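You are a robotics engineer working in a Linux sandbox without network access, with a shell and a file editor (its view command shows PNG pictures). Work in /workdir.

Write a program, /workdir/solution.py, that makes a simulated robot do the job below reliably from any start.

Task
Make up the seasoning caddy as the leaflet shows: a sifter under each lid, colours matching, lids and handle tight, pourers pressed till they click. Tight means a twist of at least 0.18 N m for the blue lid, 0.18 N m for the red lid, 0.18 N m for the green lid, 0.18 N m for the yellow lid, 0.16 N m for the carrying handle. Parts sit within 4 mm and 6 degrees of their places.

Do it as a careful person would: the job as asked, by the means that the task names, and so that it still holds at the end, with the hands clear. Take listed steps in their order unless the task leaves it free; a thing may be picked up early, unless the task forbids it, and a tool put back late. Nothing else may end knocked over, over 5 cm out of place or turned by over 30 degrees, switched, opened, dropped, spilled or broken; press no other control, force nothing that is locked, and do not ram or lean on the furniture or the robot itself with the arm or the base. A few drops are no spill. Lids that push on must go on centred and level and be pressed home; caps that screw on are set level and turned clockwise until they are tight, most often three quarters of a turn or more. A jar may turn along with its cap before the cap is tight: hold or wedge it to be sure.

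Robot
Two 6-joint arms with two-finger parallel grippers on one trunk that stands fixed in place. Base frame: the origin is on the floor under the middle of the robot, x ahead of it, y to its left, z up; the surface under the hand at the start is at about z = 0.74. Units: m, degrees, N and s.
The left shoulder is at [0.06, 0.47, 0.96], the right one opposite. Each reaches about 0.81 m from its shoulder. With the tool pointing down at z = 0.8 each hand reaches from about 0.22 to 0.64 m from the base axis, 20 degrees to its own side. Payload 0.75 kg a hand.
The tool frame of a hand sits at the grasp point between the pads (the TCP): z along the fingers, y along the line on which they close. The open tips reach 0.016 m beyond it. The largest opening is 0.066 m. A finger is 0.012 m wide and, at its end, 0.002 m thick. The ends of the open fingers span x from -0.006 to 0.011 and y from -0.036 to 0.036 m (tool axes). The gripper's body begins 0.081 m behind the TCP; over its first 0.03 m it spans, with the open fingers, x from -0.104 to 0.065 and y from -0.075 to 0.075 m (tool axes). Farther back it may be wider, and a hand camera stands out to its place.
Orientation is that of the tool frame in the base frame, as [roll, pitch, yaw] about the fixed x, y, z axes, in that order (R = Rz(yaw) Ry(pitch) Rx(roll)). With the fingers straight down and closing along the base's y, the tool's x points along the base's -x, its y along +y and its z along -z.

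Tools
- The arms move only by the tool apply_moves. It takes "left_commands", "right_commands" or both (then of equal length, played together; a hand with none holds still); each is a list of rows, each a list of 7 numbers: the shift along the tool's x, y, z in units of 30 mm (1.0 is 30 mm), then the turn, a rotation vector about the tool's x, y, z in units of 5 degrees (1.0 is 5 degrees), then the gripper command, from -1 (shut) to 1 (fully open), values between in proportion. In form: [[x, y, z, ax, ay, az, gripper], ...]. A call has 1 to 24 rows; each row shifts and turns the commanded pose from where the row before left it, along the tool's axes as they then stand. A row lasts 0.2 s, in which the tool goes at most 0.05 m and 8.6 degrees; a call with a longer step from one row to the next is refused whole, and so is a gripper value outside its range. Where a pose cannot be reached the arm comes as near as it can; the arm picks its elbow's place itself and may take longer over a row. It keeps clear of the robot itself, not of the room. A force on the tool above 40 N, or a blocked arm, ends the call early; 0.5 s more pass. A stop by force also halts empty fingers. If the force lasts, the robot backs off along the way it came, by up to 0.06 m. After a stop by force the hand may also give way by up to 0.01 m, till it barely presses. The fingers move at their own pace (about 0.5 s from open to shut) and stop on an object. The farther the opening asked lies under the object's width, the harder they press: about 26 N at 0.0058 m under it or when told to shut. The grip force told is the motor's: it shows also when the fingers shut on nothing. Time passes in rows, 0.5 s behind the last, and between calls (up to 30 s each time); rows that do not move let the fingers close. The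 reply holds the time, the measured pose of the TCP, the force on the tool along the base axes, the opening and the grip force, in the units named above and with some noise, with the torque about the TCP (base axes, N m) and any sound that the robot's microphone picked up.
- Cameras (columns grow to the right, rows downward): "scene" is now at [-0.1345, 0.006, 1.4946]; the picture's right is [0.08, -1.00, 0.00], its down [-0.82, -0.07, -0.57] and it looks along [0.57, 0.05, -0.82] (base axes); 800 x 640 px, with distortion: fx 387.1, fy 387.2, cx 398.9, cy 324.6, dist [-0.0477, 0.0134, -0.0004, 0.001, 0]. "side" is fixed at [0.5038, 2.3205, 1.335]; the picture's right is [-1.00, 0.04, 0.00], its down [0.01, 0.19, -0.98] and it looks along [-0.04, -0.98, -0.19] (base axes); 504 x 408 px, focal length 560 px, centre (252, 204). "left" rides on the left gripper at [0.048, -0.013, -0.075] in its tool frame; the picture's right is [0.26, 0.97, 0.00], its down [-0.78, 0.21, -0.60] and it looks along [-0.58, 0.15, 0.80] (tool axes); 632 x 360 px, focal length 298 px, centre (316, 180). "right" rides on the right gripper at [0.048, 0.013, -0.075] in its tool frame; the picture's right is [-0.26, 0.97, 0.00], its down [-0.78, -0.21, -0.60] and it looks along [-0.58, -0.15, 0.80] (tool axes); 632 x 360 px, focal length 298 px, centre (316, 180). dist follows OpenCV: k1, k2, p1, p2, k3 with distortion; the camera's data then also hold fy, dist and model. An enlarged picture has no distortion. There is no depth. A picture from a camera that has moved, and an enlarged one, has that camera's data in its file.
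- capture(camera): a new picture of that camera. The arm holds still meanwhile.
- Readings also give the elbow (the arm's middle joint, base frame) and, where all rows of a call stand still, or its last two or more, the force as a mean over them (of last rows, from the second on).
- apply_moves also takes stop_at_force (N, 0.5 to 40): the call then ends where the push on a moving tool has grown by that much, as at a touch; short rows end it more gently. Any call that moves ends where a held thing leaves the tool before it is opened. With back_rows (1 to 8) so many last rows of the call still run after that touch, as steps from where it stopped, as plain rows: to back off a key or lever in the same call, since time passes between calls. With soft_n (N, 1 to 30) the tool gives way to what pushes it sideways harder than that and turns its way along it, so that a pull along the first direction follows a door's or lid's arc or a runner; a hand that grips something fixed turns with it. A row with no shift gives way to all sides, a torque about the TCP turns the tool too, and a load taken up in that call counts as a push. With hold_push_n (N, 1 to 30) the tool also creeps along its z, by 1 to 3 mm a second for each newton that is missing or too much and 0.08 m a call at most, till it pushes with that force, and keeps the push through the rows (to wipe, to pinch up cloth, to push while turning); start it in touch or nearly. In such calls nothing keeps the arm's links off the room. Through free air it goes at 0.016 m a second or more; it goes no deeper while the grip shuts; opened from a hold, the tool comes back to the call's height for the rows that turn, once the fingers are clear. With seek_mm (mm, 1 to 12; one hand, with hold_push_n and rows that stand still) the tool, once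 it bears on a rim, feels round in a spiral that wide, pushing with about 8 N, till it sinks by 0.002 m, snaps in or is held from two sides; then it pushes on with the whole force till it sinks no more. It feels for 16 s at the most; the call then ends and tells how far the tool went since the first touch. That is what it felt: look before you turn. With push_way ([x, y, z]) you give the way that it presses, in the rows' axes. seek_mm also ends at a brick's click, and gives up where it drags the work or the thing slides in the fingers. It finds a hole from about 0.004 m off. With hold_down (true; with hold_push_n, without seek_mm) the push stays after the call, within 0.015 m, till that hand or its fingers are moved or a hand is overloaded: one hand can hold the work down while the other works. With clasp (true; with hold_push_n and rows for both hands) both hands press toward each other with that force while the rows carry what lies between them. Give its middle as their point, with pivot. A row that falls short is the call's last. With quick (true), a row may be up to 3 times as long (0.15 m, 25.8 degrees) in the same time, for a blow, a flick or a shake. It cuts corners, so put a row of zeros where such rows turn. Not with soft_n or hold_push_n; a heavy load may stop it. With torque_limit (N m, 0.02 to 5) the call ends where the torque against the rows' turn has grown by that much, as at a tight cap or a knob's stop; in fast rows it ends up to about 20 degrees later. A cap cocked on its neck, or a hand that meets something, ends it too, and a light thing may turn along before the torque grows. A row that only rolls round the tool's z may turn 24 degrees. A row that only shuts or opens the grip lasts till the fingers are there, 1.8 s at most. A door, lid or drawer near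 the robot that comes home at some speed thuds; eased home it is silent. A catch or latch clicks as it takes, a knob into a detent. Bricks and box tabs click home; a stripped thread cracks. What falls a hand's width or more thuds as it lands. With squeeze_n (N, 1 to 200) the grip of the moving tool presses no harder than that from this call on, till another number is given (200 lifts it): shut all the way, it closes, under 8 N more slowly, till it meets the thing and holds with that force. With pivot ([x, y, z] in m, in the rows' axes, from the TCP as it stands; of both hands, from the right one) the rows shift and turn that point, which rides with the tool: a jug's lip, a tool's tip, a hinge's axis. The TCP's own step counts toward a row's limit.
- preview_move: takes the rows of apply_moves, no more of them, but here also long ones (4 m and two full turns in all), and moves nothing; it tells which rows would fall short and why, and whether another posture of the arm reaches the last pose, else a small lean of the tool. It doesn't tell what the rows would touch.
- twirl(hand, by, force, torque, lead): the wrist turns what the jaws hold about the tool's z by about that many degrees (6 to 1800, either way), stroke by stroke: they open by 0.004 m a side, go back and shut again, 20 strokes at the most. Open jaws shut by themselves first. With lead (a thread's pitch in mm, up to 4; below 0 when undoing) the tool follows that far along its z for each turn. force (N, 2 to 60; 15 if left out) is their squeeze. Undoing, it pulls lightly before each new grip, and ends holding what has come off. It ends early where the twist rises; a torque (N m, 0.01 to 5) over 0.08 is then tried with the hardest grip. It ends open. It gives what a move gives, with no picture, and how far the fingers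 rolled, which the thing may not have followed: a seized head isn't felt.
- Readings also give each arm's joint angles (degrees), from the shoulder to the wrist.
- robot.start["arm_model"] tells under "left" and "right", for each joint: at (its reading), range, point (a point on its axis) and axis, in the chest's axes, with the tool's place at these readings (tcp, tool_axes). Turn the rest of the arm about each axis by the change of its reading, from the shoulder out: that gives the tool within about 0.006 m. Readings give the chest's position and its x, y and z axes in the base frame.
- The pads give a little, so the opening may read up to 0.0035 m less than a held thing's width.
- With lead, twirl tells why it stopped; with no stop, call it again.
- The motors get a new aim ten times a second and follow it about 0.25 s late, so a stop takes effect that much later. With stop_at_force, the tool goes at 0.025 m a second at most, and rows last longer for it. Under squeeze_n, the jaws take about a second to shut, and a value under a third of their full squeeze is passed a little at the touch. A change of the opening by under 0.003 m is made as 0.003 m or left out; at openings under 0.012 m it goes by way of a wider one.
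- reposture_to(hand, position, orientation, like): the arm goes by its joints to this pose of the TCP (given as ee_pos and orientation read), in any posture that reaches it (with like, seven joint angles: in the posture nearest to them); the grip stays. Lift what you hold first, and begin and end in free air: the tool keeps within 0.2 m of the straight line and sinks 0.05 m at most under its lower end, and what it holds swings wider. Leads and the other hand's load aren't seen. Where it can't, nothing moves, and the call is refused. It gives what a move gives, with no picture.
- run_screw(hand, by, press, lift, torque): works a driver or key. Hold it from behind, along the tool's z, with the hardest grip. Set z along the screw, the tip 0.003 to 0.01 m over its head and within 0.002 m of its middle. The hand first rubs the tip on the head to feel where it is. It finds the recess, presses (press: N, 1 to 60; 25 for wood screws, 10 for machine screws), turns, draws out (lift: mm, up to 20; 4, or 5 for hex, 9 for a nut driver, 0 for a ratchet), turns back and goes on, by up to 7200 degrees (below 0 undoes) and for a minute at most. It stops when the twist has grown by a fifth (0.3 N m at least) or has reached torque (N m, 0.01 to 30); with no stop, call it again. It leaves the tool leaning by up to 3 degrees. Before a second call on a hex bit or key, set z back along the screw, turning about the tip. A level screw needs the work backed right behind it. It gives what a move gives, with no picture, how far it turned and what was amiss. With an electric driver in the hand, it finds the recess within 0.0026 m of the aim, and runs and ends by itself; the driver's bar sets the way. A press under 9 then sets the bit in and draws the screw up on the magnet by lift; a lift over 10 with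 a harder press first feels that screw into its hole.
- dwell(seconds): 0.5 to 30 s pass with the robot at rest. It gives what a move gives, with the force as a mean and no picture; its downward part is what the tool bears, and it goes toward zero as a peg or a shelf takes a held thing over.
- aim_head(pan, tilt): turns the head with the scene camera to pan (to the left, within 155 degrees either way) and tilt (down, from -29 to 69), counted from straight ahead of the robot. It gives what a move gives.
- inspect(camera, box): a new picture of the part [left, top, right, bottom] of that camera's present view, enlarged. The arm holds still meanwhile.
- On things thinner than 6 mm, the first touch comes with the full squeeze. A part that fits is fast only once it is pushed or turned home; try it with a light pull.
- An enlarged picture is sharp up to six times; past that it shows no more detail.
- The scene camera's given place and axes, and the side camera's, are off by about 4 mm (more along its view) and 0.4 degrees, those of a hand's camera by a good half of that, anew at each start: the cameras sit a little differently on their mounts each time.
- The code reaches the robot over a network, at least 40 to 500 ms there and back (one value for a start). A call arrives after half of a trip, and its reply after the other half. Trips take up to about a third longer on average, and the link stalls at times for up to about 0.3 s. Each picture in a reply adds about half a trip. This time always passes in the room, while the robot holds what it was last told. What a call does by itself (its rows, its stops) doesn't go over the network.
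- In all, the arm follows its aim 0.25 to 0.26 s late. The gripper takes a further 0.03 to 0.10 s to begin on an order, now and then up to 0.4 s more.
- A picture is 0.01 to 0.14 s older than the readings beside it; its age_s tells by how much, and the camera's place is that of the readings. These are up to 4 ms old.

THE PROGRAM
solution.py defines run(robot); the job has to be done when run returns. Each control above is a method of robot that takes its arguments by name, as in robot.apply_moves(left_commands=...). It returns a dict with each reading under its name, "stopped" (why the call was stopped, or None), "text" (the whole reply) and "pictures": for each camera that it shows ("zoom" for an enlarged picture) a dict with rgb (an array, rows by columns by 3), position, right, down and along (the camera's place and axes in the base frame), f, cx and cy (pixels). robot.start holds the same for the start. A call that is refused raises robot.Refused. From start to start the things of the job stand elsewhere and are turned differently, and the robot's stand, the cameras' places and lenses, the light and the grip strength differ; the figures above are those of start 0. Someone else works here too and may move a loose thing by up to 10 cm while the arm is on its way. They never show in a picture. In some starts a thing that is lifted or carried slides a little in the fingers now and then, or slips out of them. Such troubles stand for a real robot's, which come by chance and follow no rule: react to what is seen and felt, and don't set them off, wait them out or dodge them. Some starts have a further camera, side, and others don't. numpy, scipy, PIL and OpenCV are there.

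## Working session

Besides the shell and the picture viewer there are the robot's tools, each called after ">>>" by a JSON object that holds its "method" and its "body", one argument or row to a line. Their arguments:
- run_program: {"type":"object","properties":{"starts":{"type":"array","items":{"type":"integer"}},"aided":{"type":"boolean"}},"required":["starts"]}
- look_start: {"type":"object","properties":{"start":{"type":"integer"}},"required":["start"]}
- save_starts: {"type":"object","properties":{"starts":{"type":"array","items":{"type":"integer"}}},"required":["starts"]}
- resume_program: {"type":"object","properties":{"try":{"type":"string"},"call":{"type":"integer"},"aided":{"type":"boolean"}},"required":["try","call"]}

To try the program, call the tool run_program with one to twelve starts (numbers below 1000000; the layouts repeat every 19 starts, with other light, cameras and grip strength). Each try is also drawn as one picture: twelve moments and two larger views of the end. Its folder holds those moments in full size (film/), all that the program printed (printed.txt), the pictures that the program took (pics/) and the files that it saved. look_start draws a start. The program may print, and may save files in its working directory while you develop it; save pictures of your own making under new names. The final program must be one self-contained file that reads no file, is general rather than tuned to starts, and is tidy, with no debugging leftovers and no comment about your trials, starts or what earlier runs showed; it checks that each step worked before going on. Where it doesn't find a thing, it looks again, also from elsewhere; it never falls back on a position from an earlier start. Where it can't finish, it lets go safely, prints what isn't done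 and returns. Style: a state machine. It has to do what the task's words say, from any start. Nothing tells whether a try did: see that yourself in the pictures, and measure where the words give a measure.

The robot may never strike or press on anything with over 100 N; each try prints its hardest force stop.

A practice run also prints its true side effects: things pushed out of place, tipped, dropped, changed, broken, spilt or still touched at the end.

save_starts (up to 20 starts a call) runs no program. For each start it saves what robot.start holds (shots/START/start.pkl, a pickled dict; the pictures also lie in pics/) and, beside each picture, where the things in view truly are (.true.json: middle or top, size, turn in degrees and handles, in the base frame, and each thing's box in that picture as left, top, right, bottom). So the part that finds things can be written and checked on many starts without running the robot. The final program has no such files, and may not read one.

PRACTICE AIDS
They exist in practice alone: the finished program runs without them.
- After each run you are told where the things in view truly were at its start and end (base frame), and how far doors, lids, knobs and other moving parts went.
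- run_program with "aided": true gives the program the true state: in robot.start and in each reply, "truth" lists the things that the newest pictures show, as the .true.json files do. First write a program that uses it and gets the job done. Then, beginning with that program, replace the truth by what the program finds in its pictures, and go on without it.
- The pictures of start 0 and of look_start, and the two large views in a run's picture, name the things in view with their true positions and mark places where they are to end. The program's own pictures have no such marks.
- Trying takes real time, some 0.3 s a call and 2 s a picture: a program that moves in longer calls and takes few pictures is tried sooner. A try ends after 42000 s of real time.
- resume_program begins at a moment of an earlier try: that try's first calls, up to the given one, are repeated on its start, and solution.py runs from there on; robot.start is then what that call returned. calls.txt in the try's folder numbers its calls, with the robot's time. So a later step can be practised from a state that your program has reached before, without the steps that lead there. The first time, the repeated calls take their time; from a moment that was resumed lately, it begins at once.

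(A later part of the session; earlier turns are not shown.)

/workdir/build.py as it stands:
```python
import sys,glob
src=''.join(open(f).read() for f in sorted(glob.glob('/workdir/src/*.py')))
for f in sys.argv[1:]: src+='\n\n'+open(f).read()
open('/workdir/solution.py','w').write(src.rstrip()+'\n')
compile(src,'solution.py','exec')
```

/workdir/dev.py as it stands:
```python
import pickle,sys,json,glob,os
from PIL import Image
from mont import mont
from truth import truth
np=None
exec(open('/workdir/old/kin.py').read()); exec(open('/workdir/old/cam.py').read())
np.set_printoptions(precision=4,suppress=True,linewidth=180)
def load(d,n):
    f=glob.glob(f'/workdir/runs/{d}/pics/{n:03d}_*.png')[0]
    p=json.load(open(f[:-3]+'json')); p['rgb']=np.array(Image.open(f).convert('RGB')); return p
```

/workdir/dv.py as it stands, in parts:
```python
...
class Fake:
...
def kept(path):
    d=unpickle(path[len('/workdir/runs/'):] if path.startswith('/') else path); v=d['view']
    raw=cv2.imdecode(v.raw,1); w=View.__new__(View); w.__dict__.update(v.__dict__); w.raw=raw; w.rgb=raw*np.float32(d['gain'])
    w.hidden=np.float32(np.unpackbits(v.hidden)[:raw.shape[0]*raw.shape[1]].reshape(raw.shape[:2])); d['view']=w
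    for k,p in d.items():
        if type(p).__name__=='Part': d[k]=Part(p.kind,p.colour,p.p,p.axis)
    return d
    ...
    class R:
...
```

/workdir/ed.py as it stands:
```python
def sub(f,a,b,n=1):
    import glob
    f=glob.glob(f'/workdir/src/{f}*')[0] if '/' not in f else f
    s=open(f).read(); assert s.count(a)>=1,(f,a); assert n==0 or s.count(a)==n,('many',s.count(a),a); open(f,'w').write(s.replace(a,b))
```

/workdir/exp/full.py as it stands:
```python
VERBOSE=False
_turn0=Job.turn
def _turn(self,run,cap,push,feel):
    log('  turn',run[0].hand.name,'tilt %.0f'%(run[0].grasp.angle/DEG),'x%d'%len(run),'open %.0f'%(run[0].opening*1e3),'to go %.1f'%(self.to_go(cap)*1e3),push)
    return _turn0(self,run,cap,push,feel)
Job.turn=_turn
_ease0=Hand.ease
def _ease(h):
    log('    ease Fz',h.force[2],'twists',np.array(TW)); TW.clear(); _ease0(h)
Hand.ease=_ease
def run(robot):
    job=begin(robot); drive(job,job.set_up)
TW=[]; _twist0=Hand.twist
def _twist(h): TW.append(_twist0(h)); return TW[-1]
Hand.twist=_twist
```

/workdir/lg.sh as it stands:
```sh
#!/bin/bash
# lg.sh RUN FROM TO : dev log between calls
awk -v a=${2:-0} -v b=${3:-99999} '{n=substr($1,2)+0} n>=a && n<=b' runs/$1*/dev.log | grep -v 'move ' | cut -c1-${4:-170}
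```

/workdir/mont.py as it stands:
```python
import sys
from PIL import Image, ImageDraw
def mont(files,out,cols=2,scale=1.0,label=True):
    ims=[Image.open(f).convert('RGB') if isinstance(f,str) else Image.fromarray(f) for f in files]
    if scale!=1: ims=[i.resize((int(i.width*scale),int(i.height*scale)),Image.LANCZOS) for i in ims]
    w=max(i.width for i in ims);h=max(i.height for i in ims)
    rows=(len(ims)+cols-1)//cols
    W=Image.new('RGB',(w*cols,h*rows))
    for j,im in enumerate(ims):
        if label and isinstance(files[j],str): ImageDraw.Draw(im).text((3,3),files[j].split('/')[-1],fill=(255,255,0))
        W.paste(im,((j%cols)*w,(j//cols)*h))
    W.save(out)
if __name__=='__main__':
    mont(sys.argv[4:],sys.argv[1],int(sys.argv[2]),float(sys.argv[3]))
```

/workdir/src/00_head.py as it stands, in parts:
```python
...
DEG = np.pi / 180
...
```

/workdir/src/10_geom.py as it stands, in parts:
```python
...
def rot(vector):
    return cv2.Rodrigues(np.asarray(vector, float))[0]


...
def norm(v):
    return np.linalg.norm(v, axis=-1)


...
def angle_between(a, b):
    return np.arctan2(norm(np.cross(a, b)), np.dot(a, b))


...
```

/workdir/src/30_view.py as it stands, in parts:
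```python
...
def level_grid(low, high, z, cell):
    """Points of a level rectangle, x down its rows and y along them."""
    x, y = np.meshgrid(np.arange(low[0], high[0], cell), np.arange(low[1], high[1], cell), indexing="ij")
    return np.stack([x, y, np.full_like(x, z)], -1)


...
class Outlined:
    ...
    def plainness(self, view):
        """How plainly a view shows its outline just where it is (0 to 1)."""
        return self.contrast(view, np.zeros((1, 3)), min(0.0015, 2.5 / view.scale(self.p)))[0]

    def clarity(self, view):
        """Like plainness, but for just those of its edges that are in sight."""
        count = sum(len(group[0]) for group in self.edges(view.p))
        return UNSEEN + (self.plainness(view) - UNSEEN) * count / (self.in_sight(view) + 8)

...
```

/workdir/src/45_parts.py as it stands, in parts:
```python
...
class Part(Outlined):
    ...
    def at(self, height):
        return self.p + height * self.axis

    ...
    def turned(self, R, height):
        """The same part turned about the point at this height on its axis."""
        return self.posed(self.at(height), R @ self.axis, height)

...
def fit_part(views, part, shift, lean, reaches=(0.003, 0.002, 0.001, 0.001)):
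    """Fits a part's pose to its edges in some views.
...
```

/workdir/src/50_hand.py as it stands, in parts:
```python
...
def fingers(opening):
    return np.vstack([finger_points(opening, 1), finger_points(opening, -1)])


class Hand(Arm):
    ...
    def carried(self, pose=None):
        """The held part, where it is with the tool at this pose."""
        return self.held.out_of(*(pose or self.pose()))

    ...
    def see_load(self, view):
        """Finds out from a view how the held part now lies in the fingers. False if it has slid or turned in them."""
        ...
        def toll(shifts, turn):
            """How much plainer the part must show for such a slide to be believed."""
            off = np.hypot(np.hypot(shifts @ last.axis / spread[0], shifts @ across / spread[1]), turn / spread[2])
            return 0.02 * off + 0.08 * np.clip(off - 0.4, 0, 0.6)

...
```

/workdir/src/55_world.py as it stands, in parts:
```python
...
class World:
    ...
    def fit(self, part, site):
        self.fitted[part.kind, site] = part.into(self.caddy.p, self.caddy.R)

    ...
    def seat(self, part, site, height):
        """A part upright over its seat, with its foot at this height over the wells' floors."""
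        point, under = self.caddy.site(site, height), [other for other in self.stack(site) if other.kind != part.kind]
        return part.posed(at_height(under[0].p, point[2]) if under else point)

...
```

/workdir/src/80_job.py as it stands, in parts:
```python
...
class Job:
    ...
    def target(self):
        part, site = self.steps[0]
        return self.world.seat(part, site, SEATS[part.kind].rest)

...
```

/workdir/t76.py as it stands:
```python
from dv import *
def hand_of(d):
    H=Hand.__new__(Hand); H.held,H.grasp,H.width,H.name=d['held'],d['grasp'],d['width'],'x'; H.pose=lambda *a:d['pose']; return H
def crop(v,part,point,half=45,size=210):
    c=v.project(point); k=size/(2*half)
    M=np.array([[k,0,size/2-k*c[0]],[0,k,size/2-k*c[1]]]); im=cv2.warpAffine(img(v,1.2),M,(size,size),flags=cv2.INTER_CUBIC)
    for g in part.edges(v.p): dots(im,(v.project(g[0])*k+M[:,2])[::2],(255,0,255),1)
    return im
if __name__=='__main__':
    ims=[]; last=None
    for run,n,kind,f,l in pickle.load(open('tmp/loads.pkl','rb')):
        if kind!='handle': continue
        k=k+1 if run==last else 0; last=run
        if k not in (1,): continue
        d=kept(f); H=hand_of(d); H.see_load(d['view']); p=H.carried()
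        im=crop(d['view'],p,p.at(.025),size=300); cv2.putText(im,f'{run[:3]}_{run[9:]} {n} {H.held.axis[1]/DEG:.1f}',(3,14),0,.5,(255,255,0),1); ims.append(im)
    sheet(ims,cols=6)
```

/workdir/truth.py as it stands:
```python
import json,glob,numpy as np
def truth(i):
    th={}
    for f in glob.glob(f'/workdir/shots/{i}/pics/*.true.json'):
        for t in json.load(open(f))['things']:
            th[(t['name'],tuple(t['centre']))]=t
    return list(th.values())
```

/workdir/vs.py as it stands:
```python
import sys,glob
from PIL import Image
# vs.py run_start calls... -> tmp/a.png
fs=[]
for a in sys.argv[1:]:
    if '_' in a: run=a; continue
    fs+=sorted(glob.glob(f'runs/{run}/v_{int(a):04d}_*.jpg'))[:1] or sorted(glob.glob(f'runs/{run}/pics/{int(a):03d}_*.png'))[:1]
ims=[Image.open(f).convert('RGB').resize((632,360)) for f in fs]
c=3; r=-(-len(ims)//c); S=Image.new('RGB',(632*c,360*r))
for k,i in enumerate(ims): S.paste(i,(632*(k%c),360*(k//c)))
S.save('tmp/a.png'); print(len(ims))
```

```bash
cd /workdir && sed -n 45,200p exp/dev.py | cut -c1-260; python3 - <<'E'
import pickle
L=pickle.load(open('tmp/loads.pkl','rb'))
for l in L:
    if l[2]=='handle' and ('052_start84' in l[0] or '047_start43' in l[0]): print(l[0],l[1],l[4][:200])
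E
```

```text
    v2=copy.copy(v); gain=v.rgb.reshape(-1,3).sum(0)/v.raw.reshape(-1,3).sum(0); v2.rgb=None; v2.hidden=np.packbits(v.hidden>0); v2.raw=cv2.imencode('.png',v.raw)[1]
    dump('k_%04d_%s'%(JOB[0].robot.n,tag),dict(view=v2,gain=gain,**k))
def _wrap(owner,name,after):
    if 'runs' not in os.getcwd(): return
    f=owner[name] if isinstance(owner,dict) else getattr(owner,name)
    def g(*a,**k):
        before=after(None,*a,pre=True)
        try: r=f(*a,**k)
        except Trouble as e: after(e,*a,pre=before); raise
        after(r,*a,pre=before); return r
    g.__name__=name
    if isinstance(owner,dict): owner[name]=g
    else: setattr(owner,name,g)
NAMES={'jar':dict(blue='salt',red='chilli',green='pepper',yellow='cumin'),'cruet':dict(black='soy',orange='vinegar')}
def true_off(part):
    T=JOB[0].robot.last.get('truth') or []
    T=[t for t in T if part.kind in t['name'] and norm(t['centre']-part.middle)<.04]
    if not T: return ''
    t=min(T,key=lambda t:norm(t['centre']-part.middle)); return 'TRUE-est %s tilt %s/%.0f'%(np.round((t['centre']-part.middle)*1e3,1),t['tilt'],np.arccos(part.axis[2])/DEG)+(' %s %s'%(t.get('size'),t.get('foot_top_z')) if part.kind=='handle' else '')
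def _see_load(r,h,v,pre):
    if pre is True:
        if 'runs' in os.getcwd(): keep('load',v,held=h.held,pose=h.pose(),grasp=h.grasp,width=h.width)
        return h.held
    log('  load',h.held,'shift',(h.held.p-pre.p)*1e3,'axis',(h.held.axis-pre.axis)/DEG,'clar %.2f'%h.carried().clarity(v),'w %.1f'%(h.width*1e3),'ang %.0f'%(h.grasp.angle/DEG),true_off(h.carried()),'' if r is True else r); shot('load',v,h.carried())
def _refind(r,w,v,part,reach,pre):
    if pre is True: return 0
    if v.size[0]==632:
        log('  refind',part,*((((r.middle-part.middle)*1e3),'turn %.0f'%(angle_between(r.axis,part.axis)/DEG),'plain %.2f'%r.plainness(v.without(w.before(r,v.p))),true_off(r)) if r else ('NONE',))); shot('refind',v,r or part)
    elif r is None: log('  scene lost',part,part.p)
def _follow(r,w,v,*a,pre):
    if pre is True: return w.caddy
    d=(w.caddy.state-pre.state)*[1e3,1e3,1/DEG]
    if not r or np.abs(d).max()>1 or v.size[0]!=632: log('  caddy','hand' if v.size[0]==632 else 'scene',r,d,w.caddy.state*[1e3,1e3,1/DEG])
    if not r: shot('nocaddy',v.without([*w.parts(),*(a[0] if a else [])]),w.caddy)
LASTVIEW=[None]
_look0=Hand.look
def _look(h): LASTVIEW[0]=_look0(h); return LASTVIEW[0]
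Hand.look=_look
def _seated(r,job,st,pre):
    if pre is True: return 0
    part=job.target(); v=LASTVIEW[0]; ok=isinstance(r,Part)
    log('  seated',part,st.hand.name[0]+'%.0f'%(st.grasp.angle/DEG),*(((r.p-part.p)*1e3,r.axis[:2]/DEG,'plain %.2f'%r.plainness(v.without(job.world.before(r,v.p))),true_off(r)) if ok else (r,))); shot('seated',v,r if ok else part)
def _move(r,h,p,*a,pre):
    if pre is True: return 0
    if VERBOSE: log('    move',h.name,'err',(h.pose()[0]-p)*1e3,'F',h.force,('foot z %.1f'%((h.carried().p[2]-TOP+WELL_DEPTH)*1e3)) if h.held else '')
VERBOSE=True
_wrap(Hand,'see_load',_see_load); _wrap(globals(),'refind',_refind); _wrap(globals(),'follow_caddy',_follow); _wrap(Job,'see_seated',_seated); _wrap(Hand,'move',_move)
def _work(r,job,h,pre):
    site=job.steps[0][1]; st=job.world.stack(site)
    if pre is True: return st[0].into(job.world.caddy.p,job.world.caddy.R).p if st else 0
    T=job.robot.last.get('truth') or []; w=job.world; load=h.held and h.carried()
    near=lambda p:[np.array(t['centre']) for t in T if p.kind in t['name'] and norm(t['centre']-p.middle)<.03]
    msg='stack moved %s'%np.round((st[0].into(w.caddy.p,w.caddy.R).p-pre)[:2]*1e3,1) if st else ''
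    cad=[t for t in T if 'caddy' in t['name'] and 'handle' not in t['name']]
    if load and near(load):
        if st and near(st[0]): base=near(st[0])[0]-st[0].middle
        elif cad and not st:
            yaw=w.caddy.yaw+wrap(2*(cad[0]['yaw']*DEG-w.caddy.yaw))/2; base=Caddy(*cad[0]['centre'][:2],yaw).site(site)-w.caddy.site(site)
        else: base=None
        if base is not None:
            e=(near(load)[0]-load.middle-base)*1e3; R=h.pose()[1]; y=unit(R[:,1]*[1,1,0]); msg+=' REL %s %s %.1f %.1f'%(load.kind,h.name[0],e@np.cross(y,UP),e@y)
    if msg: log('     ',msg)
_wrap(Job,'see_work',_work)
def drive(job,state,until=lambda job,state:False):
    while state and not until(job,state):
        name=state.__name__
        if name in('fetch','place','screw','press','tighten','recover','finish','relay','search'): checkpoint(job,name+' '+job.doing())
        t0=time.process_time()
        try: state=state()
        except (Trouble,job.robot.Refused) as trouble:
            log('TROUBLE',name,job.doing(),trouble); print(f'{job.doing()}: {trouble}'); job.failures[len(job.steps)]+=1; state=job.recover
    return state
def begin(robot):
    job=Job(Proxy(robot)); JOB[0]=job; return job
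def only(job,*keys): job.steps=[(p,s) for p,s in ASSEMBLY if (p.kind,s) in keys or p.kind in keys]
_follow0=Arm.follow
def _follow_logged(self,qs,force=(0,0,0),torque=(0,0,0),free=True,**k):
    q0,aim0,play=self.q.copy(),self.aim.copy(),self.play.copy()
    r=_follow0(self,qs,force,torque,free,**k)
    if 'runs' in os.getcwd():
        with open('follow.pkl','ab') as f: pickle.dump(dict(n=self.robot.n,hand=self.name,q0=q0,aim0=aim0,play=play,qs=np.array(qs),q=self.q,aim=self.aim,free=free,force=force,held=self.held and self.held.kind,F=self.force,T=self.torque,stop=r),f)
    return r
Arm.follow=_follow_logged
047_start43 1093 [1093 2305s]   load handle shift [-1.88 -0.07 -5.01] axis [0.8  0.07 2.35] clar 0.64 w 32.5 ang -70  True
047_start43 1095 [1095 2307s]   load handle shift [ 0.99 -0.7   3.18] axis [-0.45  0.31 -1.37] clar 0.62 w 32.5 ang -70  True
047_start43 1103 [1103 2315s]   load handle shift [-0.82 -0.99 -2.94] axis [0.4  0.44 1.23] clar 0.62 w 32.5 ang -70  True
047_start43 1106 [1106 2318s]   load handle shift [-0.09  0.01  0.12] axis [ 0.01 -0.01  0.02] clar 0.64 w 32.5 ang -70  True
047_start43 1108 [1108 2320s]   load handle shift [0.02 0.02 0.05] axis [-0.01 -0.01 -0.02] clar 0.62 w 32.5 ang -70  True
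047_start43 1111 [1111 2323s]   load handle shift [-0.26  0.39 -1.09] axis [ 0.13 -0.16  0.41] clar 0.61 w 32.5 ang -70  True
052_start84 967 [967 2037s]   load handle shift [0.06 0.65 0.54] axis [ 0.03 -0.48  0.1 ] clar 0.54 w 33.2 ang -70  True
052_start84 969 [969 2039s]   load handle shift [ 0.92 -0.83  2.7 ] axis [-0.42  0.35 -1.15] clar 0.58 w 33.2 ang -70  True
052_start84 973 [973 2044s]   load handle shift [ 0.89 -1.3   2.37] axis [-0.4   0.59 -1.02] clar 0.56 w 33.2 ang -70  True
```

```bash
cd /workdir && cat > t82.py <<'E'
from t76 import *
ims=[]; last=None; T=0
for run,n,kind,f,l in pickle.load(open('tmp/loads.pkl','rb')):
    if kind!='handle': continue
    d=kept(f); H=hand_of(d); v=d['view']; H.see_load(v); p=H.carried(); R=d['pose'][1]; h=d['grasp'].height
    across=np.cross(p.axis,R[:,1]); A=np.arange(-8,8.1,.5)*DEG
    t0=time.time()
    sc=np.array([p.turned(rot(a*across),h).plainness(v) for a in A]); T=time.time()-t0
    k=sc.argmax()
    print(run,n,'y-lean %.1f'%(H.held.axis[1]/DEG),'best sway %.1f'%(A[k]/DEG),'%.2f vs %.2f'%(sc[k],sc[16]),'others %.2f'%max(s for a,s in zip(A,sc) if abs(a-A[k])>1.6*DEG),'ang %.0f'%(d['grasp'].angle/DEG),'%.1fs'%T)
E
python3 t82.py
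```

```text
046_start45 940 y-lean 0.6 best sway -0.5 0.64 vs 0.63 others 0.53 ang -70 0.2s
046_start45 942 y-lean 0.6 best sway 0.0 0.61 vs 0.61 others 0.53 ang -70 0.2s
046_start45 949 y-lean 0.5 best sway -0.5 0.65 vs 0.63 others 0.56 ang -70 0.2s
046_start51 1023 y-lean 0.6 best sway 0.5 0.55 vs 0.55 others 0.45 ang -70 0.2s
046_start51 1025 y-lean 0.6 best sway 0.5 0.57 vs 0.57 others 0.48 ang -70 0.1s
046_start51 1028 y-lean 0.8 best sway -0.5 0.57 vs 0.56 others 0.48 ang -70 0.1s
046_start61 1050 y-lean 0.6 best sway -0.5 0.63 vs 0.61 others 0.52 ang -70 0.1s
046_start61 1052 y-lean 0.6 best sway -0.5 0.63 vs 0.61 others 0.52 ang -70 0.2s
046_start61 1057 y-lean 0.4 best sway -0.5 0.61 vs 0.60 others 0.55 ang -70 0.2s
047_start40 955 y-lean -0.1 best sway -0.5 0.60 vs 0.60 others 0.48 ang -70 0.2s
047_start40 957 y-lean -0.1 best sway 0.0 0.58 vs 0.58 others 0.46 ang -70 0.2s
047_start40 961 y-lean -0.3 best sway 0.0 0.58 vs 0.58 others 0.50 ang -70 0.2s
047_start41 921 y-lean -0.0 best sway 0.0 0.62 vs 0.62 others 0.51 ang -70 0.2s
047_start41 923 y-lean -0.1 best sway -0.5 0.62 vs 0.61 others 0.52 ang -70 0.2s
047_start41 931 y-lean 0.2 best sway -0.5 0.62 vs 0.62 others 0.55 ang -70 0.2s
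047_start41 934 y-lean -0.3 best sway -0.5 0.62 vs 0.62 others 0.52 ang -70 0.2s
047_start41 936 y-lean -0.3 best sway -0.5 0.63 vs 0.61 others 0.54 ang -70 0.2s
047_start41 944 y-lean 0.3 best sway -0.5 0.65 vs 0.63 others 0.52 ang -70 0.2s
047_start41 947 y-lean 0.3 best sway -0.5 0.64 vs 0.64 others 0.54 ang -70 0.2s
047_start41 949 y-lean 0.3 best sway -0.5 0.65 vs 0.65 others 0.54 ang -70 0.2s
047_start41 955 y-lean 0.4 best sway 0.0 0.63 vs 0.63 others 0.55 ang -70 0.2s
047_start43 1093 y-lean 0.1 best sway 0.0 0.62 vs 0.62 others 0.53 ang -70 0.2s
047_start43 1095 y-lean 0.4 best sway 0.0 0.59 vs 0.59 others 0.49 ang -70 0.2s
047_start43 1103 y-lean 0.8 best sway -0.5 0.60 vs 0.59 others 0.49 ang -70 0.2s
047_start43 1106 y-lean 0.8 best sway -0.5 0.62 vs 0.61 others 0.51 ang -70 0.2s
047_start43 1108 y-lean 0.8 best sway -0.5 0.61 vs 0.60 others 0.51 ang -70 0.2s
047_start43 1111 y-lean 0.6 best sway -0.5 0.60 vs 0.58 others 0.51 ang -70 0.2s
047_start48 984 y-lean 0.8 best sway 0.5 0.61 vs 0.61 others 0.51 ang -70 0.2s
047_start48 986 y-lean 0.8 best sway 0.0 0.62 vs 0.62 others 0.50 ang -70 0.2s
047_start48 990 y-lean 0.6 best sway 0.5 0.61 vs 0.61 others 0.53 ang -70 0.2s
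047_start49 915 y-lean 1.3 best sway 0.5 0.63 vs 0.62 others 0.55 ang -70 0.2s
047_start49 917 y-lean 1.8 best sway 0.0 0.61 vs 0.61 others 0.51 ang -70 0.2s
047_start49 921 y-lean 1.4 best sway -0.5 0.63 vs 0.61 others 0.53 ang -70 0.2s
047_start53 992 y-lean 0.2 best sway 0.0 0.65 vs 0.65 others 0.54 ang -70 0.2s
047_start53 994 y-lean 0.2 best sway -0.5 0.64 vs 0.63 others 0.54 ang -70 0.2s
047_start53 1000 y-lean 0.5 best sway -0.5 0.64 vs 0.63 others 0.56 ang -70 0.2s
047_start57 1010 y-lean -0.2 best sway 0.5 0.62 vs 0.61 others 0.48 ang -70 0.2s
047_start57 1012 y-lean -0.2 best sway 0.5 0.61 vs 0.60 others 0.49 ang -70 0.2s
047_start57 1016 y-lean -0.4 best sway 0.5 0.62 vs 0.60 others 0.52 ang -70 0.2s
048_start54 976 y-lean 0.2 best sway 0.5 0.61 vs 0.61 others 0.51 ang -70 0.2s
048_start54 978 y-lean 0.2 best sway 0.0 0.60 vs 0.60 others 0.49 ang -70 0.2s
048_start54 981 y-lean -0.0 best sway 0.5 0.62 vs 0.60 others 0.51 ang -70 0.2s
048_start56 915 y-lean 0.1 best sway 0.5 0.61 vs 0.60 others 0.53 ang -70 0.2s
048_start56 917 y-lean 0.1 best sway 0.5 0.58 vs 0.58 others 0.49 ang -70 0.2s
048_start56 919 y-lean 0.1 best sway 0.5 0.58 vs 0.57 others 0.49 ang -70 0.2s
048_start56 924 y-lean -0.2 best sway -0.5 0.59 vs 0.57 others 0.53 ang -70 0.2s
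048_start58 914 y-lean 1.5 best sway 0.5 0.63 vs 0.63 others 0.53 ang -70 0.2s
048_start58 916 y-lean 1.8 best sway -0.5 0.63 vs 0.63 others 0.51 ang -70 0.2s
048_start58 920 y-lean 1.8 best sway -0.5 0.63 vs 0.62 others 0.54 ang -70 0.2s
052_start55 966 y-lean -0.6 best sway 0.5 0.60 vs 0.59 others 0.49 ang -70 0.2s
052_start55 968 y-lean -0.5 best sway 0.5 0.61 vs 0.60 others 0.51 ang -70 0.2s
052_start55 974 y-lean -0.3 best sway -0.5 0.59 vs 0.58 others 0.51 ang -70 0.2s
052_start65 1000 y-lean -0.2 best sway -0.5 0.65 vs 0.64 others 0.56 ang -70 0.2s
052_start65 1002 y-lean -0.1 best sway 0.5 0.63 vs 0.63 others 0.55 ang -70 0.2s
052_start65 1005 y-lean 0.1 best sway -0.5 0.62 vs 0.62 others 0.54 ang -70 0.2s
052_start82 967 y-lean 0.1 best sway -0.5 0.62 vs 0.62 others 0.54 ang -70 0.2s
052_start82 969 y-lean 0.1 best sway 0.5 0.63 vs 0.62 others 0.53 ang -70 0.2s
052_start82 973 y-lean -0.1 best sway -0.5 0.61 vs 0.59 others 0.54 ang -70 0.2s
052_start84 967 y-lean -0.5 best sway 4.0 0.62 vs 0.53 others 0.53 ang -70 0.2s
052_start84 969 y-lean -0.1 best sway 3.5 0.64 vs 0.56 others 0.58 ang -70 0.2s
052_start84 973 y-lean 0.5 best sway 3.0 0.60 vs 0.55 others 0.56 ang -70 0.2s
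```

```bash
cd /workdir && grep -H TROUBLE runs/04[678]_*/dev.log runs/052_*/dev.log | cut -c6-190 | sed 's/dev.log://' | awk -F/ '{c[$1]++; if(c[$1]<=4) print}'
```

```text
046_start44/[105 245s] TROUBLE fetch blue jar the left hand was stopped: stopped in row 2 (left hand): the held thing left the tool; the commanded pose is now the measured one
046_start44/[971 1842s] TROUBLE place black pourer it does not go into its seat
046_start44/[1057 1987s] TROUBLE press orange pourer the left hand was stopped: stopped in row 1 (left hand): the force on the tool passed its limit at 40 N (the readings are fr
046_start44/[1081 2026s] TROUBLE press orange pourer the left hand was stopped: stopped in row 1 (left hand): the force on the tool passed its limit at 40 N (the readings are fr
046_start45/[115 243s] TROUBLE fetch green jar the left camera does not see it where it was
046_start51/[892 1502s] TROUBLE place black pourer it does not go into its seat
046_start61/[260 491s] TROUBLE place sifter on the yellow jar the right hand cannot reach its seat
047_start40/[115 265s] TROUBLE fetch green jar the left camera does not see it where it was
047_start40/[781 1611s] TROUBLE place black cruet the left hand was stopped: stopped in row 4 (left hand): the held thing left the tool; the commanded pose is now the measured o
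047_start41/[637 1240s] TROUBLE screw yellow lid the left hand cannot reach
047_start43/[357 741s] TROUBLE screw blue lid the left camera does not make out the caddy
047_start48/[643 1414s] TROUBLE fetch yellow lid the right camera does not see it where it was
047_start53/[122 239s] TROUBLE fetch green jar the left camera does not see it where it was
047_start57/[115 270s] TROUBLE fetch red jar the left camera does not see it where it was
048_start54/[117 234s] TROUBLE fetch green jar the left camera does not see it where it was
048_start55/[1 0s] TROUBLE set_up blue jar it found no way there; nothing moved
048_start63/[55 130s] TROUBLE slide blue jar the caddy has moved
048_start63/[107 242s] TROUBLE place blue jar the left hand was stopped: stopped in row 11 (left hand): the held thing left the tool; the commanded pose is now the measured one
048_start63/[156 328s] TROUBLE search blue jar it is nowhere to be seen
048_start63/[199 405s] TROUBLE search blue jar it is nowhere to be seen
048_start65/[96 205s] TROUBLE fetch red jar the left camera does not see it where it was
048_start65/[145 287s] TROUBLE search red jar it is nowhere to be seen
048_start65/[188 357s] TROUBLE search red jar it is nowhere to be seen
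048_start65/[231 428s] TROUBLE search red jar it is nowhere to be seen
052_start63/[398 774s] TROUBLE check red lid it does not sit in its seat
052_start63/[603 1218s] TROUBLE check green lid it does not sit in its seat
052_start63/[622 1292s] TROUBLE relay green lid no free way for the left hand
052_start63/[639 1337s] TROUBLE relay green lid no hand can bring it
052_start65/[323 590s] TROUBLE check blue lid it does not sit in its seat
052_start84/[107 251s] TROUBLE fetch red jar the left hand was stopped: stopped in row 2 (left hand): the held thing left the tool; the commanded pose is now the measured one
052_start84/[437 938s] TROUBLE check red lid it does not sit in its seat
052_start84/[987 2087s] TROUBLE check handle it does not sit in its seat
052_start84/[1034 2254s] TROUBLE relay handle the left hand's fingers stopped at 2.8 mm, not 14.0
052_start93/[207 436s] TROUBLE place sifter on the red jar the right hand was stopped: stopped in row 17 (right hand): the held thing left the tool; the commanded pose is now th
052_start93/[228 487s] TROUBLE check sifter on the red jar it does not sit in its seat
052_start93/[242 523s] TROUBLE fetch sifter on the red jar the right camera does not see it where it was
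052_start93/[310 681s] TROUBLE relay sifter on the yellow jar no hand can bring it
```

```bash
cd /workdir && PYTHONPATH=. python3 - <<'E'
from ed import sub
sub('50','''        fits = [fit_part([view], start, R * [0.0015, 0.0007, 0.0015], lean, (0.002, 0.001, 0.001))[0] for start in starts]
        part = max(fits, key=lambda fit: fit.clarity(view) - toll(fit.at(height) - last.at(height),
                                                                  angle_between(fit.axis, last.axis)))
''','''        part = max(map(fitted, starts), key=lambda fit: fit.clarity(view) - toll(fit.at(height) - last.at(height),
                                                                                 angle_between(fit.axis, last.axis)))
        if part.kind == "handle":
            # Its long shaft may also sway toward one of the fingers.
            sways = {sway: part.turned(rot(sway * across), height) for sway in np.arange(-8, 8.1, 0.5) * DEG}
            part = fitted(sways[max(sways, key=lambda sway: sways[sway].plainness(view) - 0.3 * abs(sway))])
''')
sub('50','''        shifts = level_grid((-0.018''','''        def fitted(start):
            return fit_part([view], start, R * [0.0015, 0.0007, 0.0015], lean, (0.002, 0.001, 0.001))[0]

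        shifts = level_grid((-0.018''')
sub('80','''            part = hand.carried()
            return part.p[2] < self.target().p[2] + 0.4 * (seat.entry - seat.rest) and part.axis[2] > np.cos(8 * DEG)
''','''            part = hand.carried()
            off = part.p - self.target().p
            return off[2] < 0.4 * (seat.entry - seat.rest) and norm(off[:2]) < 0.007 and part.axis[2] > np.cos(8 * DEG)
''')
E
python3 t82.py | awk '{print $1,$2,$4,$7}' | column -c 200; ./lg.sh 052_start93 200 330 170 | head -60; ls runs/052_start93/v_0[23]*
```

```text
[200 423s]   refind sifter [ 0.37 -1.09 -0.27] turn 0 plain 0.94 TRUE-est [1.  6.  0.3] tilt 0/0
[206 431s] checkpoint place sifter on the red jar 217MB
[207 436s] TEXT ['stopped in row 17 (right hand): the held thing left the tool; the commanded pose is now the measured one']
[207 436s] TROUBLE place sifter on the red jar the right hand was stopped: stopped in row 17 (right hand): the held thing left the tool; the commanded pose is now the mea
[207 436s] checkpoint recover sifter on the red jar 217MB
[208 438s]     ease Fz 1.1 twists []
[217 453s]   caddy scene True [0.01 0.   0.  ] [389.61  37.14 354.95]
[220 463s]   seated sifter l0 None
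[226 482s]   seated sifter r0 None
[228 487s]   seated sifter r0 None
[228 487s] TROUBLE check sifter on the red jar it does not sit in its seat
[228 487s] checkpoint recover sifter on the red jar 217MB
[229 489s]     ease Fz 0.0 twists []
[239 503s]   caddy scene True [-0.47 -0.2  -0.02] [389.61  37.14 354.94]
[239 503s] checkpoint fetch sifter on the red jar 235MB
[242 523s]   refind sifter NONE
[242 523s] TROUBLE fetch sifter on the red jar the right camera does not see it where it was
[242 523s] checkpoint recover sifter on the red jar 235MB
[243 526s]     ease Fz 2.7 twists []
[253 539s]   caddy scene True [ 0. -0.  0.] [389.61  37.14 354.94]
[253 539s] checkpoint fetch sifter on the red jar 235MB
[255 554s]   refind sifter [ 0.42 -0.97 -0.26] turn 0 plain 0.94 
[261 565s] checkpoint place sifter on the red jar 235MB
[263 569s]   load sifter shift [-0.92  0.02 -0.97] axis [-0.07 -0.25  0.  ] clar 0.75 w 36.3 ang 0  True
[263 569s]       stack moved [0. 0.]
[265 571s]   load sifter shift [ 0.08  0.03 -0.15] axis [-0.2  -0.16  0.  ] clar 0.76 w 36.3 ang 0  True
[265 571s]       stack moved [0. 0.]
[268 575s]   load sifter shift [ 0.04 -0.06 -0.13] axis [ 0.09 -0.21  0.  ] clar 0.78 w 36.3 ang 0  True
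[272 580s]   seated sifter r0 [ 0.18  0.22 -0.39] [ 0.03 -0.27] plain 1.00 
[278 590s]   caddy scene True [-0.  0. -0.] [389.61  37.14 354.94]
[278 590s] checkpoint fetch sifter on the green jar 235MB
[281 610s]   refind sifter [ 0.68 -1.38 -0.29] turn 0 plain 0.88 
[287 618s] checkpoint place sifter on the green jar 235MB
[289 624s]   load sifter shift [-0.2  -0.1  -1.27] axis [-0.29  0.41  0.05] clar 0.91 w 36.2 ang 10  True
[289 624s]       stack moved [-0.2  0.2]
[291 625s]   load sifter shift [ 0.11  0.01 -0.22] axis [-0.34  0.06  0.06] clar 0.92 w 36.2 ang 10  True
[291 625s]       stack moved [ 0.  -0.1]
[295 630s]   load sifter shift [-0.01 -0.01  0.06] axis [-0.11  0.1   0.02] clar 0.91 w 36.2 ang 10  True
[299 636s]   seated sifter r10 [-0.15 -0.86 -0.34] [-0.01  0.13] plain 1.00 
[305 646s]   caddy scene True [-0.59  0.04 -0.09] [389.6   37.15 354.94]
[305 646s] checkpoint fetch sifter on the yellow jar 235MB
[305 646s] checkpoint search sifter on the yellow jar 235MB
[308 646s]   caddy scene True [ 0.01 -0.01 -0.  ] [389.61  37.14 354.94]
[308 646s] checkpoint fetch sifter on the yellow jar 235MB
[308 646s] checkpoint relay sifter on the yellow jar 235MB
[310 681s]   refind sifter [18.15 18.02 -5.61] turn 34 plain 0.62 
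[310 681s] checkpoint fetch sifter on the yellow jar 235MB
[310 681s] checkpoint relay sifter on the yellow jar 235MB
[310 681s] TROUBLE relay sifter on the yellow jar no hand can bring it
[310 681s] checkpoint recover sifter on the yellow jar 235MB
[311 684s]     ease Fz 2.0 twists []
[319 694s]   caddy scene True [0. 0. 0.] [389.61  37.14 354.94]
[319 694s] checkpoint fetch sifter on the yellow jar 235MB
[319 694s] checkpoint relay sifter on the yellow jar 235MB
[319 694s] TROUBLE relay sifter on the yellow jar no hand can bring it
[319 694s] checkpoint recover sifter on the yellow jar 235MB
[323 698s]   caddy scene True [0. 0. 0.] [389.61  37.14 354.94]
[323 698s] checkpoint fetch sifter on the yellow jar 235MB
[323 698s] checkpoint relay sifter on the yellow jar 235MB
[323 698s] TROUBLE relay sifter on the yellow jar no hand can bring it
runs/052_start93/v_0200_refind.jpg
runs/052_start93/v_0220_seated.jpg
runs/052_start93/v_0226_seated.jpg
runs/052_start93/v_0228_seated.jpg
runs/052_start93/v_0242_refind.jpg
runs/052_start93/v_0255_refind.jpg
runs/052_start93/v_0263_load.jpg
runs/052_start93/v_0265_load.jpg
runs/052_start93/v_0268_load.jpg
runs/052_start93/v_0272_seated.jpg
runs/052_start93/v_0281_refind.jpg
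runs/052_start93/v_0289_load.jpg
runs/052_start93/v_0291_load.jpg
runs/052_start93/v_0295_load.jpg
runs/052_start93/v_0299_seated.jpg
runs/052_start93/v_0310_refind.jpgbash: column: command not found
```

```bash
cd /workdir && python3 t82.py | awk '{printf "%s %s %s %s | ", $1,$2,$4,$7}'; echo; python3 vs.py 052_start93 220 226 228 242 272 200
```

```text
046_start45 940 0.6 -0.5 | 046_start45 942 0.6 0.0 | 046_start45 949 -0.0 0.0 | 046_start51 1023 0.6 0.5 | 046_start51 1025 0.6 0.5 | 046_start51 1028 0.8 -0.5 | 046_start61 1050 0.6 -0.5 | 046_start61 1052 0.6 -0.5 | 046_start61 1057 0.4 -0.5 | 047_start40 955 -0.1 -0.5 | 047_start40 957 -0.1 0.0 | 047_start40 961 -0.3 0.0 | 047_start41 921 -0.0 0.5 | 047_start41 923 -0.1 -0.5 | 047_start41 931 0.2 -0.5 | 047_start41 934 -0.3 -0.5 | 047_start41 936 -0.3 -0.5 | 047_start41 944 0.3 -0.5 | 047_start41 947 0.3 -0.5 | 047_start41 949 0.3 -0.5 | 047_start41 955 0.4 0.0 | 047_start43 1093 0.1 0.0 | 047_start43 1095 0.6 0.0 | 047_start43 1103 0.8 -0.5 | 047_start43 1106 0.8 -0.5 | 047_start43 1108 0.8 -0.5 | 047_start43 1111 0.6 -0.5 | 047_start48 984 0.8 0.5 | 047_start48 986 0.8 0.0 | 047_start48 990 0.6 0.5 | 047_start49 915 1.9 0.5 | 047_start49 917 1.9 0.0 | 047_start49 921 1.4 -0.5 | 047_start53 992 0.2 0.0 | 047_start53 994 0.2 -0.5 | 047_start53 1000 0.5 -0.5 | 047_start57 1010 -0.2 0.5 | 047_start57 1012 -0.2 0.5 | 047_start57 1016 -0.3 0.5 | 048_start54 976 0.2 0.5 | 048_start54 978 0.2 0.0 | 048_start54 981 -0.0 0.5 | 048_start56 915 0.1 0.5 | 048_start56 917 0.1 0.5 | 048_start56 919 0.1 0.5 | 048_start56 924 -0.2 -0.5 | 048_start58 914 1.8 0.0 | 048_start58 916 1.8 -0.5 | 048_start58 920 1.8 -0.5 | 052_start55 966 -0.6 0.5 | 052_start55 968 -0.6 -0.5 | 052_start55 974 -0.3 -0.5 | 052_start65 1000 -0.2 -0.5 | 052_start65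 1002 -0.1 0.5 | 052_start65 1005 0.1 -0.5 | 052_start82 967 0.1 -0.5 | 052_start82 969 0.1 -0.5 | 052_start82 973 -0.1 -0.5 | 052_start84 967 4.0 0.0 | 052_start84 969 4.0 0.0 | 052_start84 973 3.9 0.5 | 
6
```

View /workdir/tmp/a.png

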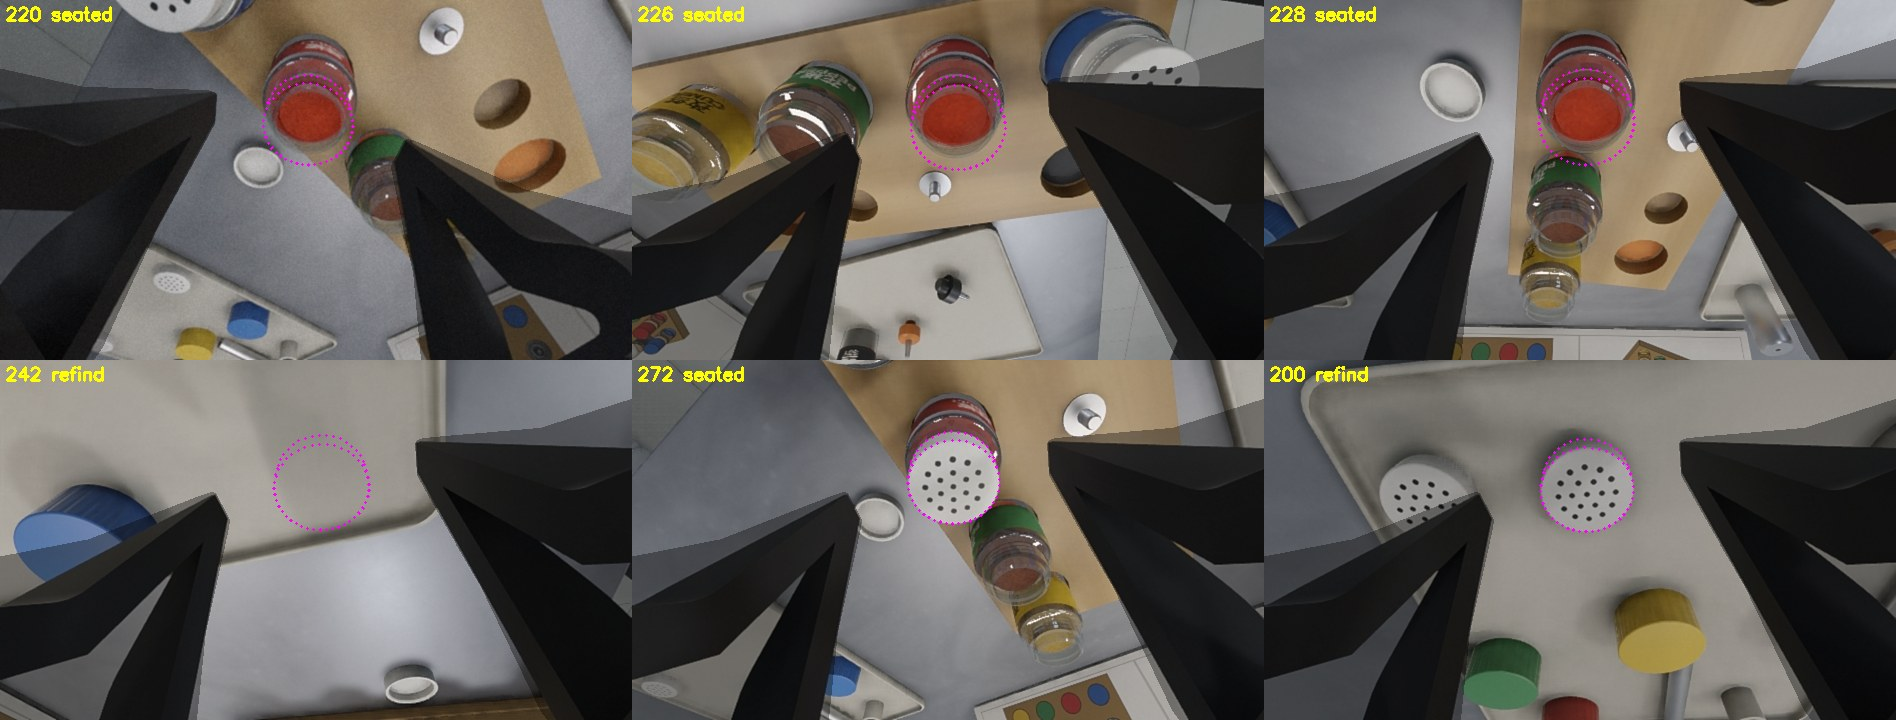

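```bash
cd /workdir && for f in t67 t68 t70 t71 t72; do echo "== $f"; cut -c1-220 $f.py | head -14; done; cat dr.py | cut -c1-220; cat res.sh
```

```text
== t67
from dv import *
def refs():
    for n,w,vs,f in pickle.load(open('tmp/fallen.pkl','rb')):
        for u in vs: u.rgb=np.float32(u.rgb); u.hidden=np.float32(u.hidden)
        yield n,w,vs,Fallen(*f)
def flip(p): return p.posed(p.mark,-p.axis,norm(p.mark-p.p))
def ev(p,v): return (p.match(v)-.55)*p.in_sight(v)
if __name__=='__main__':
  for n,w,vs,f in refs():
    s='%7s %-12s %3.0f'%(n,f,np.arccos(f.axis[2])/DEG)
    for v in vs:
        a=fit_resting([v],f)[0]; b=fit_resting([v],flip(a))[0]
        s+=' | d%2.0f a%2.0f m%.2f/%.2f e%3.0f/%3.0f'%(norm(a.mark-f.mark)*1e3,angle_between(a.axis,f.axis)/DEG,a.match(v),b.match(v),ev(a,v),ev(b,v))
    print(s)
== t68
from t67 import *
def floor_of(w,c,reach):
    f=w.floor_round(c,reach); f[w.caddy.outside(f)<0,2]=TOP; return f[w.edge.local(f)[:,0]>-.01]
def tell(g,v,f):
    if g is None: return 'None'
    return 'd%2.0f a%3.0f m%.2f e%2.0f'%(norm(g.mark-f.mark)*1e3,angle_between(g.axis,f.axis)/DEG,g.match(v),ev(g,v))
if __name__=='__main__':
  for n,w,vs,f in list(refs())[int(sys.argv[1])::2]:
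    s='%7s %-12s %3.0f'%(n,f,np.arccos(f.axis[2])/DEG); F=Fallen(f.kind,f.colour); v=vs[0]
    v.hide(w.leaflet.edges(v.p)[0][0],3); t=time.time()
    c=v.on_level(v.size/2,TABLE)
    try:
        g=find_resting(v,F,floor_of(w,c,.25)); s+=' | '+tell(g,v,f)+' %2.0fs'%(time.time()-t)
        u=v.without([f]); g=find_resting(u,F,floor_of(w,c,.25)); s+=' false '+tell(g,u,f)[9:]
== t70
from t67 import *
from t8 import d
for n,w,vs,f in refs():
    hands=[Hand(Fake(start(int(n.split(':')[0])%19)),s) for s in('left','right')]
    site=f.colour if f.colour in SITES else 'blue'; tgt=w.seat(Part(f.kind,f.colour),site,SEATS[f.kind].rest); part=f; s='%7s %-12s %3.0f'%(n,f,np.arccos(f.axis[2])/DEG); t=time.time()
    for k in range(3):
        r=plan_relay(w,hands,Relief(w),part,tgt)
        if not r: s+=' NONE'; break
        c,a,b,spot=r; h=a.hand; h.q=a.q; h.held=part.into(a.p,a.R)
        route=plan_route(h,Relief(w),h.solve(a.p+.04*UP,a.R,a.q),raised(h,b.q,b.p[2]+.035),.046); h.held=None
        s+=' | %s>%.0f %s (%.2f %.2f)%s%s'%(d(a),b.cost,'lying' if spot.fallen else 'up',*spot.p[:2],'' if route else ' !ROUTE','' if viewpoint(Relief(w),a,part.mark,clearance(part,a)) is not None else ' !VIEW'); part=sp
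        if not spot.fallen: break
    print(s,'%.0fs'%(time.time()-t),flush=True)
== t71
from dv import *
import re
rows=[]
for run in ('047_start41','047_start43','048_start54','048_start58','047_start49'):
    calls={int(m[1]):m[2] for m in re.finditer(r'\[(\d+) \d+s\]   refind (.*?) \[',open(f'runs/{run}/dev.log').read())}
    for n,w,H,v in hand_views(run):
        if n in calls:
            opts=[p for p in w.loose if str(p)==calls[n]]
            if not opts: continue
            part=min(opts,key=lambda p:norm(p.p-H.pose()[0])); w.loose.remove(part)
            if part.kind=='pourer': continue
            found=refind(w,v,part,.009)
            if not found: continue
            u=v.without(w.before(part,v.p)); st=Fallen(part.kind,part.colour,found.p,found.axis); f=find_resting(u,st,w.floor_round(part.mark,.018)) or st
== t72
from dv import *
from t63 import crop
import re
def tiles_after(run,call):
    d=glob.glob(f'runs/{run}*')[0]; calls=[int(l.split()[0]) for l in open(d+'/calls.txt') if l.split()[-1]=='inspect']
    job=last_job(run,call); return job,[tile_at(run,c,job) for c in calls if c>call][:2]
ims=[]
for run,call,c in (('051_start11',375,(422,-113,749)),('051_start11',778,(560,-427,745)),('051_start11',1135,(482,-24,763)),('051_start11',1560,(445,186,755)),('051_start17',544,(528,-212,753)),('051_start17',989,(428,13
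                   ('051_start6',555,(406,-168,755)),('051_start8',203,(307,4,789)),('051_start8',430,(402,-132,745)),('051_start8',739,(525,-204,751)),('051_start8',1551,(664,386,755)),('051_start11',972,(324,-46,764)))
    job,vs=tiles_after(run,call); c=np.array(c)*1e-3
    v=max(vs,key=lambda v:-np.abs(v.project(c)-v.size/2).max()); im=np.ascontiguousarray(crop(v,c,240,.075)); cv2.putText(im,run[9:]+':%d'%call,(3,14),0,.5,(255,255,0),1); ims.append(im)
for run,n in (('051_start11',0),):
    for f in sorted(glob.glob('runs/051_start11/v_0[34]*_refind.jpg'))[3:6]+sorted(glob.glob('runs/051_start6/v_0[56]*_refind.jpg'))[2:5]:
        im=np.array(Image.open(f))[60:300,196:436]; im=np.ascontiguousarray(im); cv2.putText(im,f[14:-11],(3,14),0,.5,(255,255,0),1); ims.append(im)
import sys,re,glob
for d in sorted(glob.glob(f'runs/{sys.argv[1]}*')):
    print('==',d); line=''
    for l in open(d+'/dev.log'):
        n=l.split()[0][1:]
        if 'DROP' in l: line+=n+' '
        elif 'LANDED' in l: m=re.search(r'\[([-\d., ]+)\] (\d+)$',l.strip()); c=[float(x) for x in m[1].split(',')]; line+='L(%.0f %.0f %.0f t%s) '%(*[1e3*x for x in c],m[2])
        elif 'found Fallen' in l: line+='F '
        elif 'set down' in l: line+='>'+('lying' if 'lying' in l else 'up')+' '
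        elif 'TROUBLE' in l and 'on purpose' not in l:
            t=l.strip().split('TROUBLE ')[1].split(); s='!'+t[0]+':'+' '.join(t[-4:])
            line+=('" ' if line.rstrip('" ').endswith(s) else s+' ')
        elif 'DONE' in l or 'GAVEUP' in l:
            name=l.split('DONE ' if 'DONE' in l else 'GAVEUP ')[1].split(' failures')[0].strip().replace('sifter on the','sifter')
            if 'GAVEUP' in l or '!' in line or 'F ' in line or len(sys.argv)>2: print(('ok  ' if 'DONE' in l else 'FAIL'),name,line[:330])
            line=''
#!/bin/bash
# res.sh RUN CALL STATE : build a solution that resumes
cat > exp/resume.py <<F
VERBOSE=${4:-False}
def run(robot):
    job=restore(robot,'$1',$2); drive(job,job.$3)
F
python3 build.py exp/dev.py exp/full.py exp/resume.py
```

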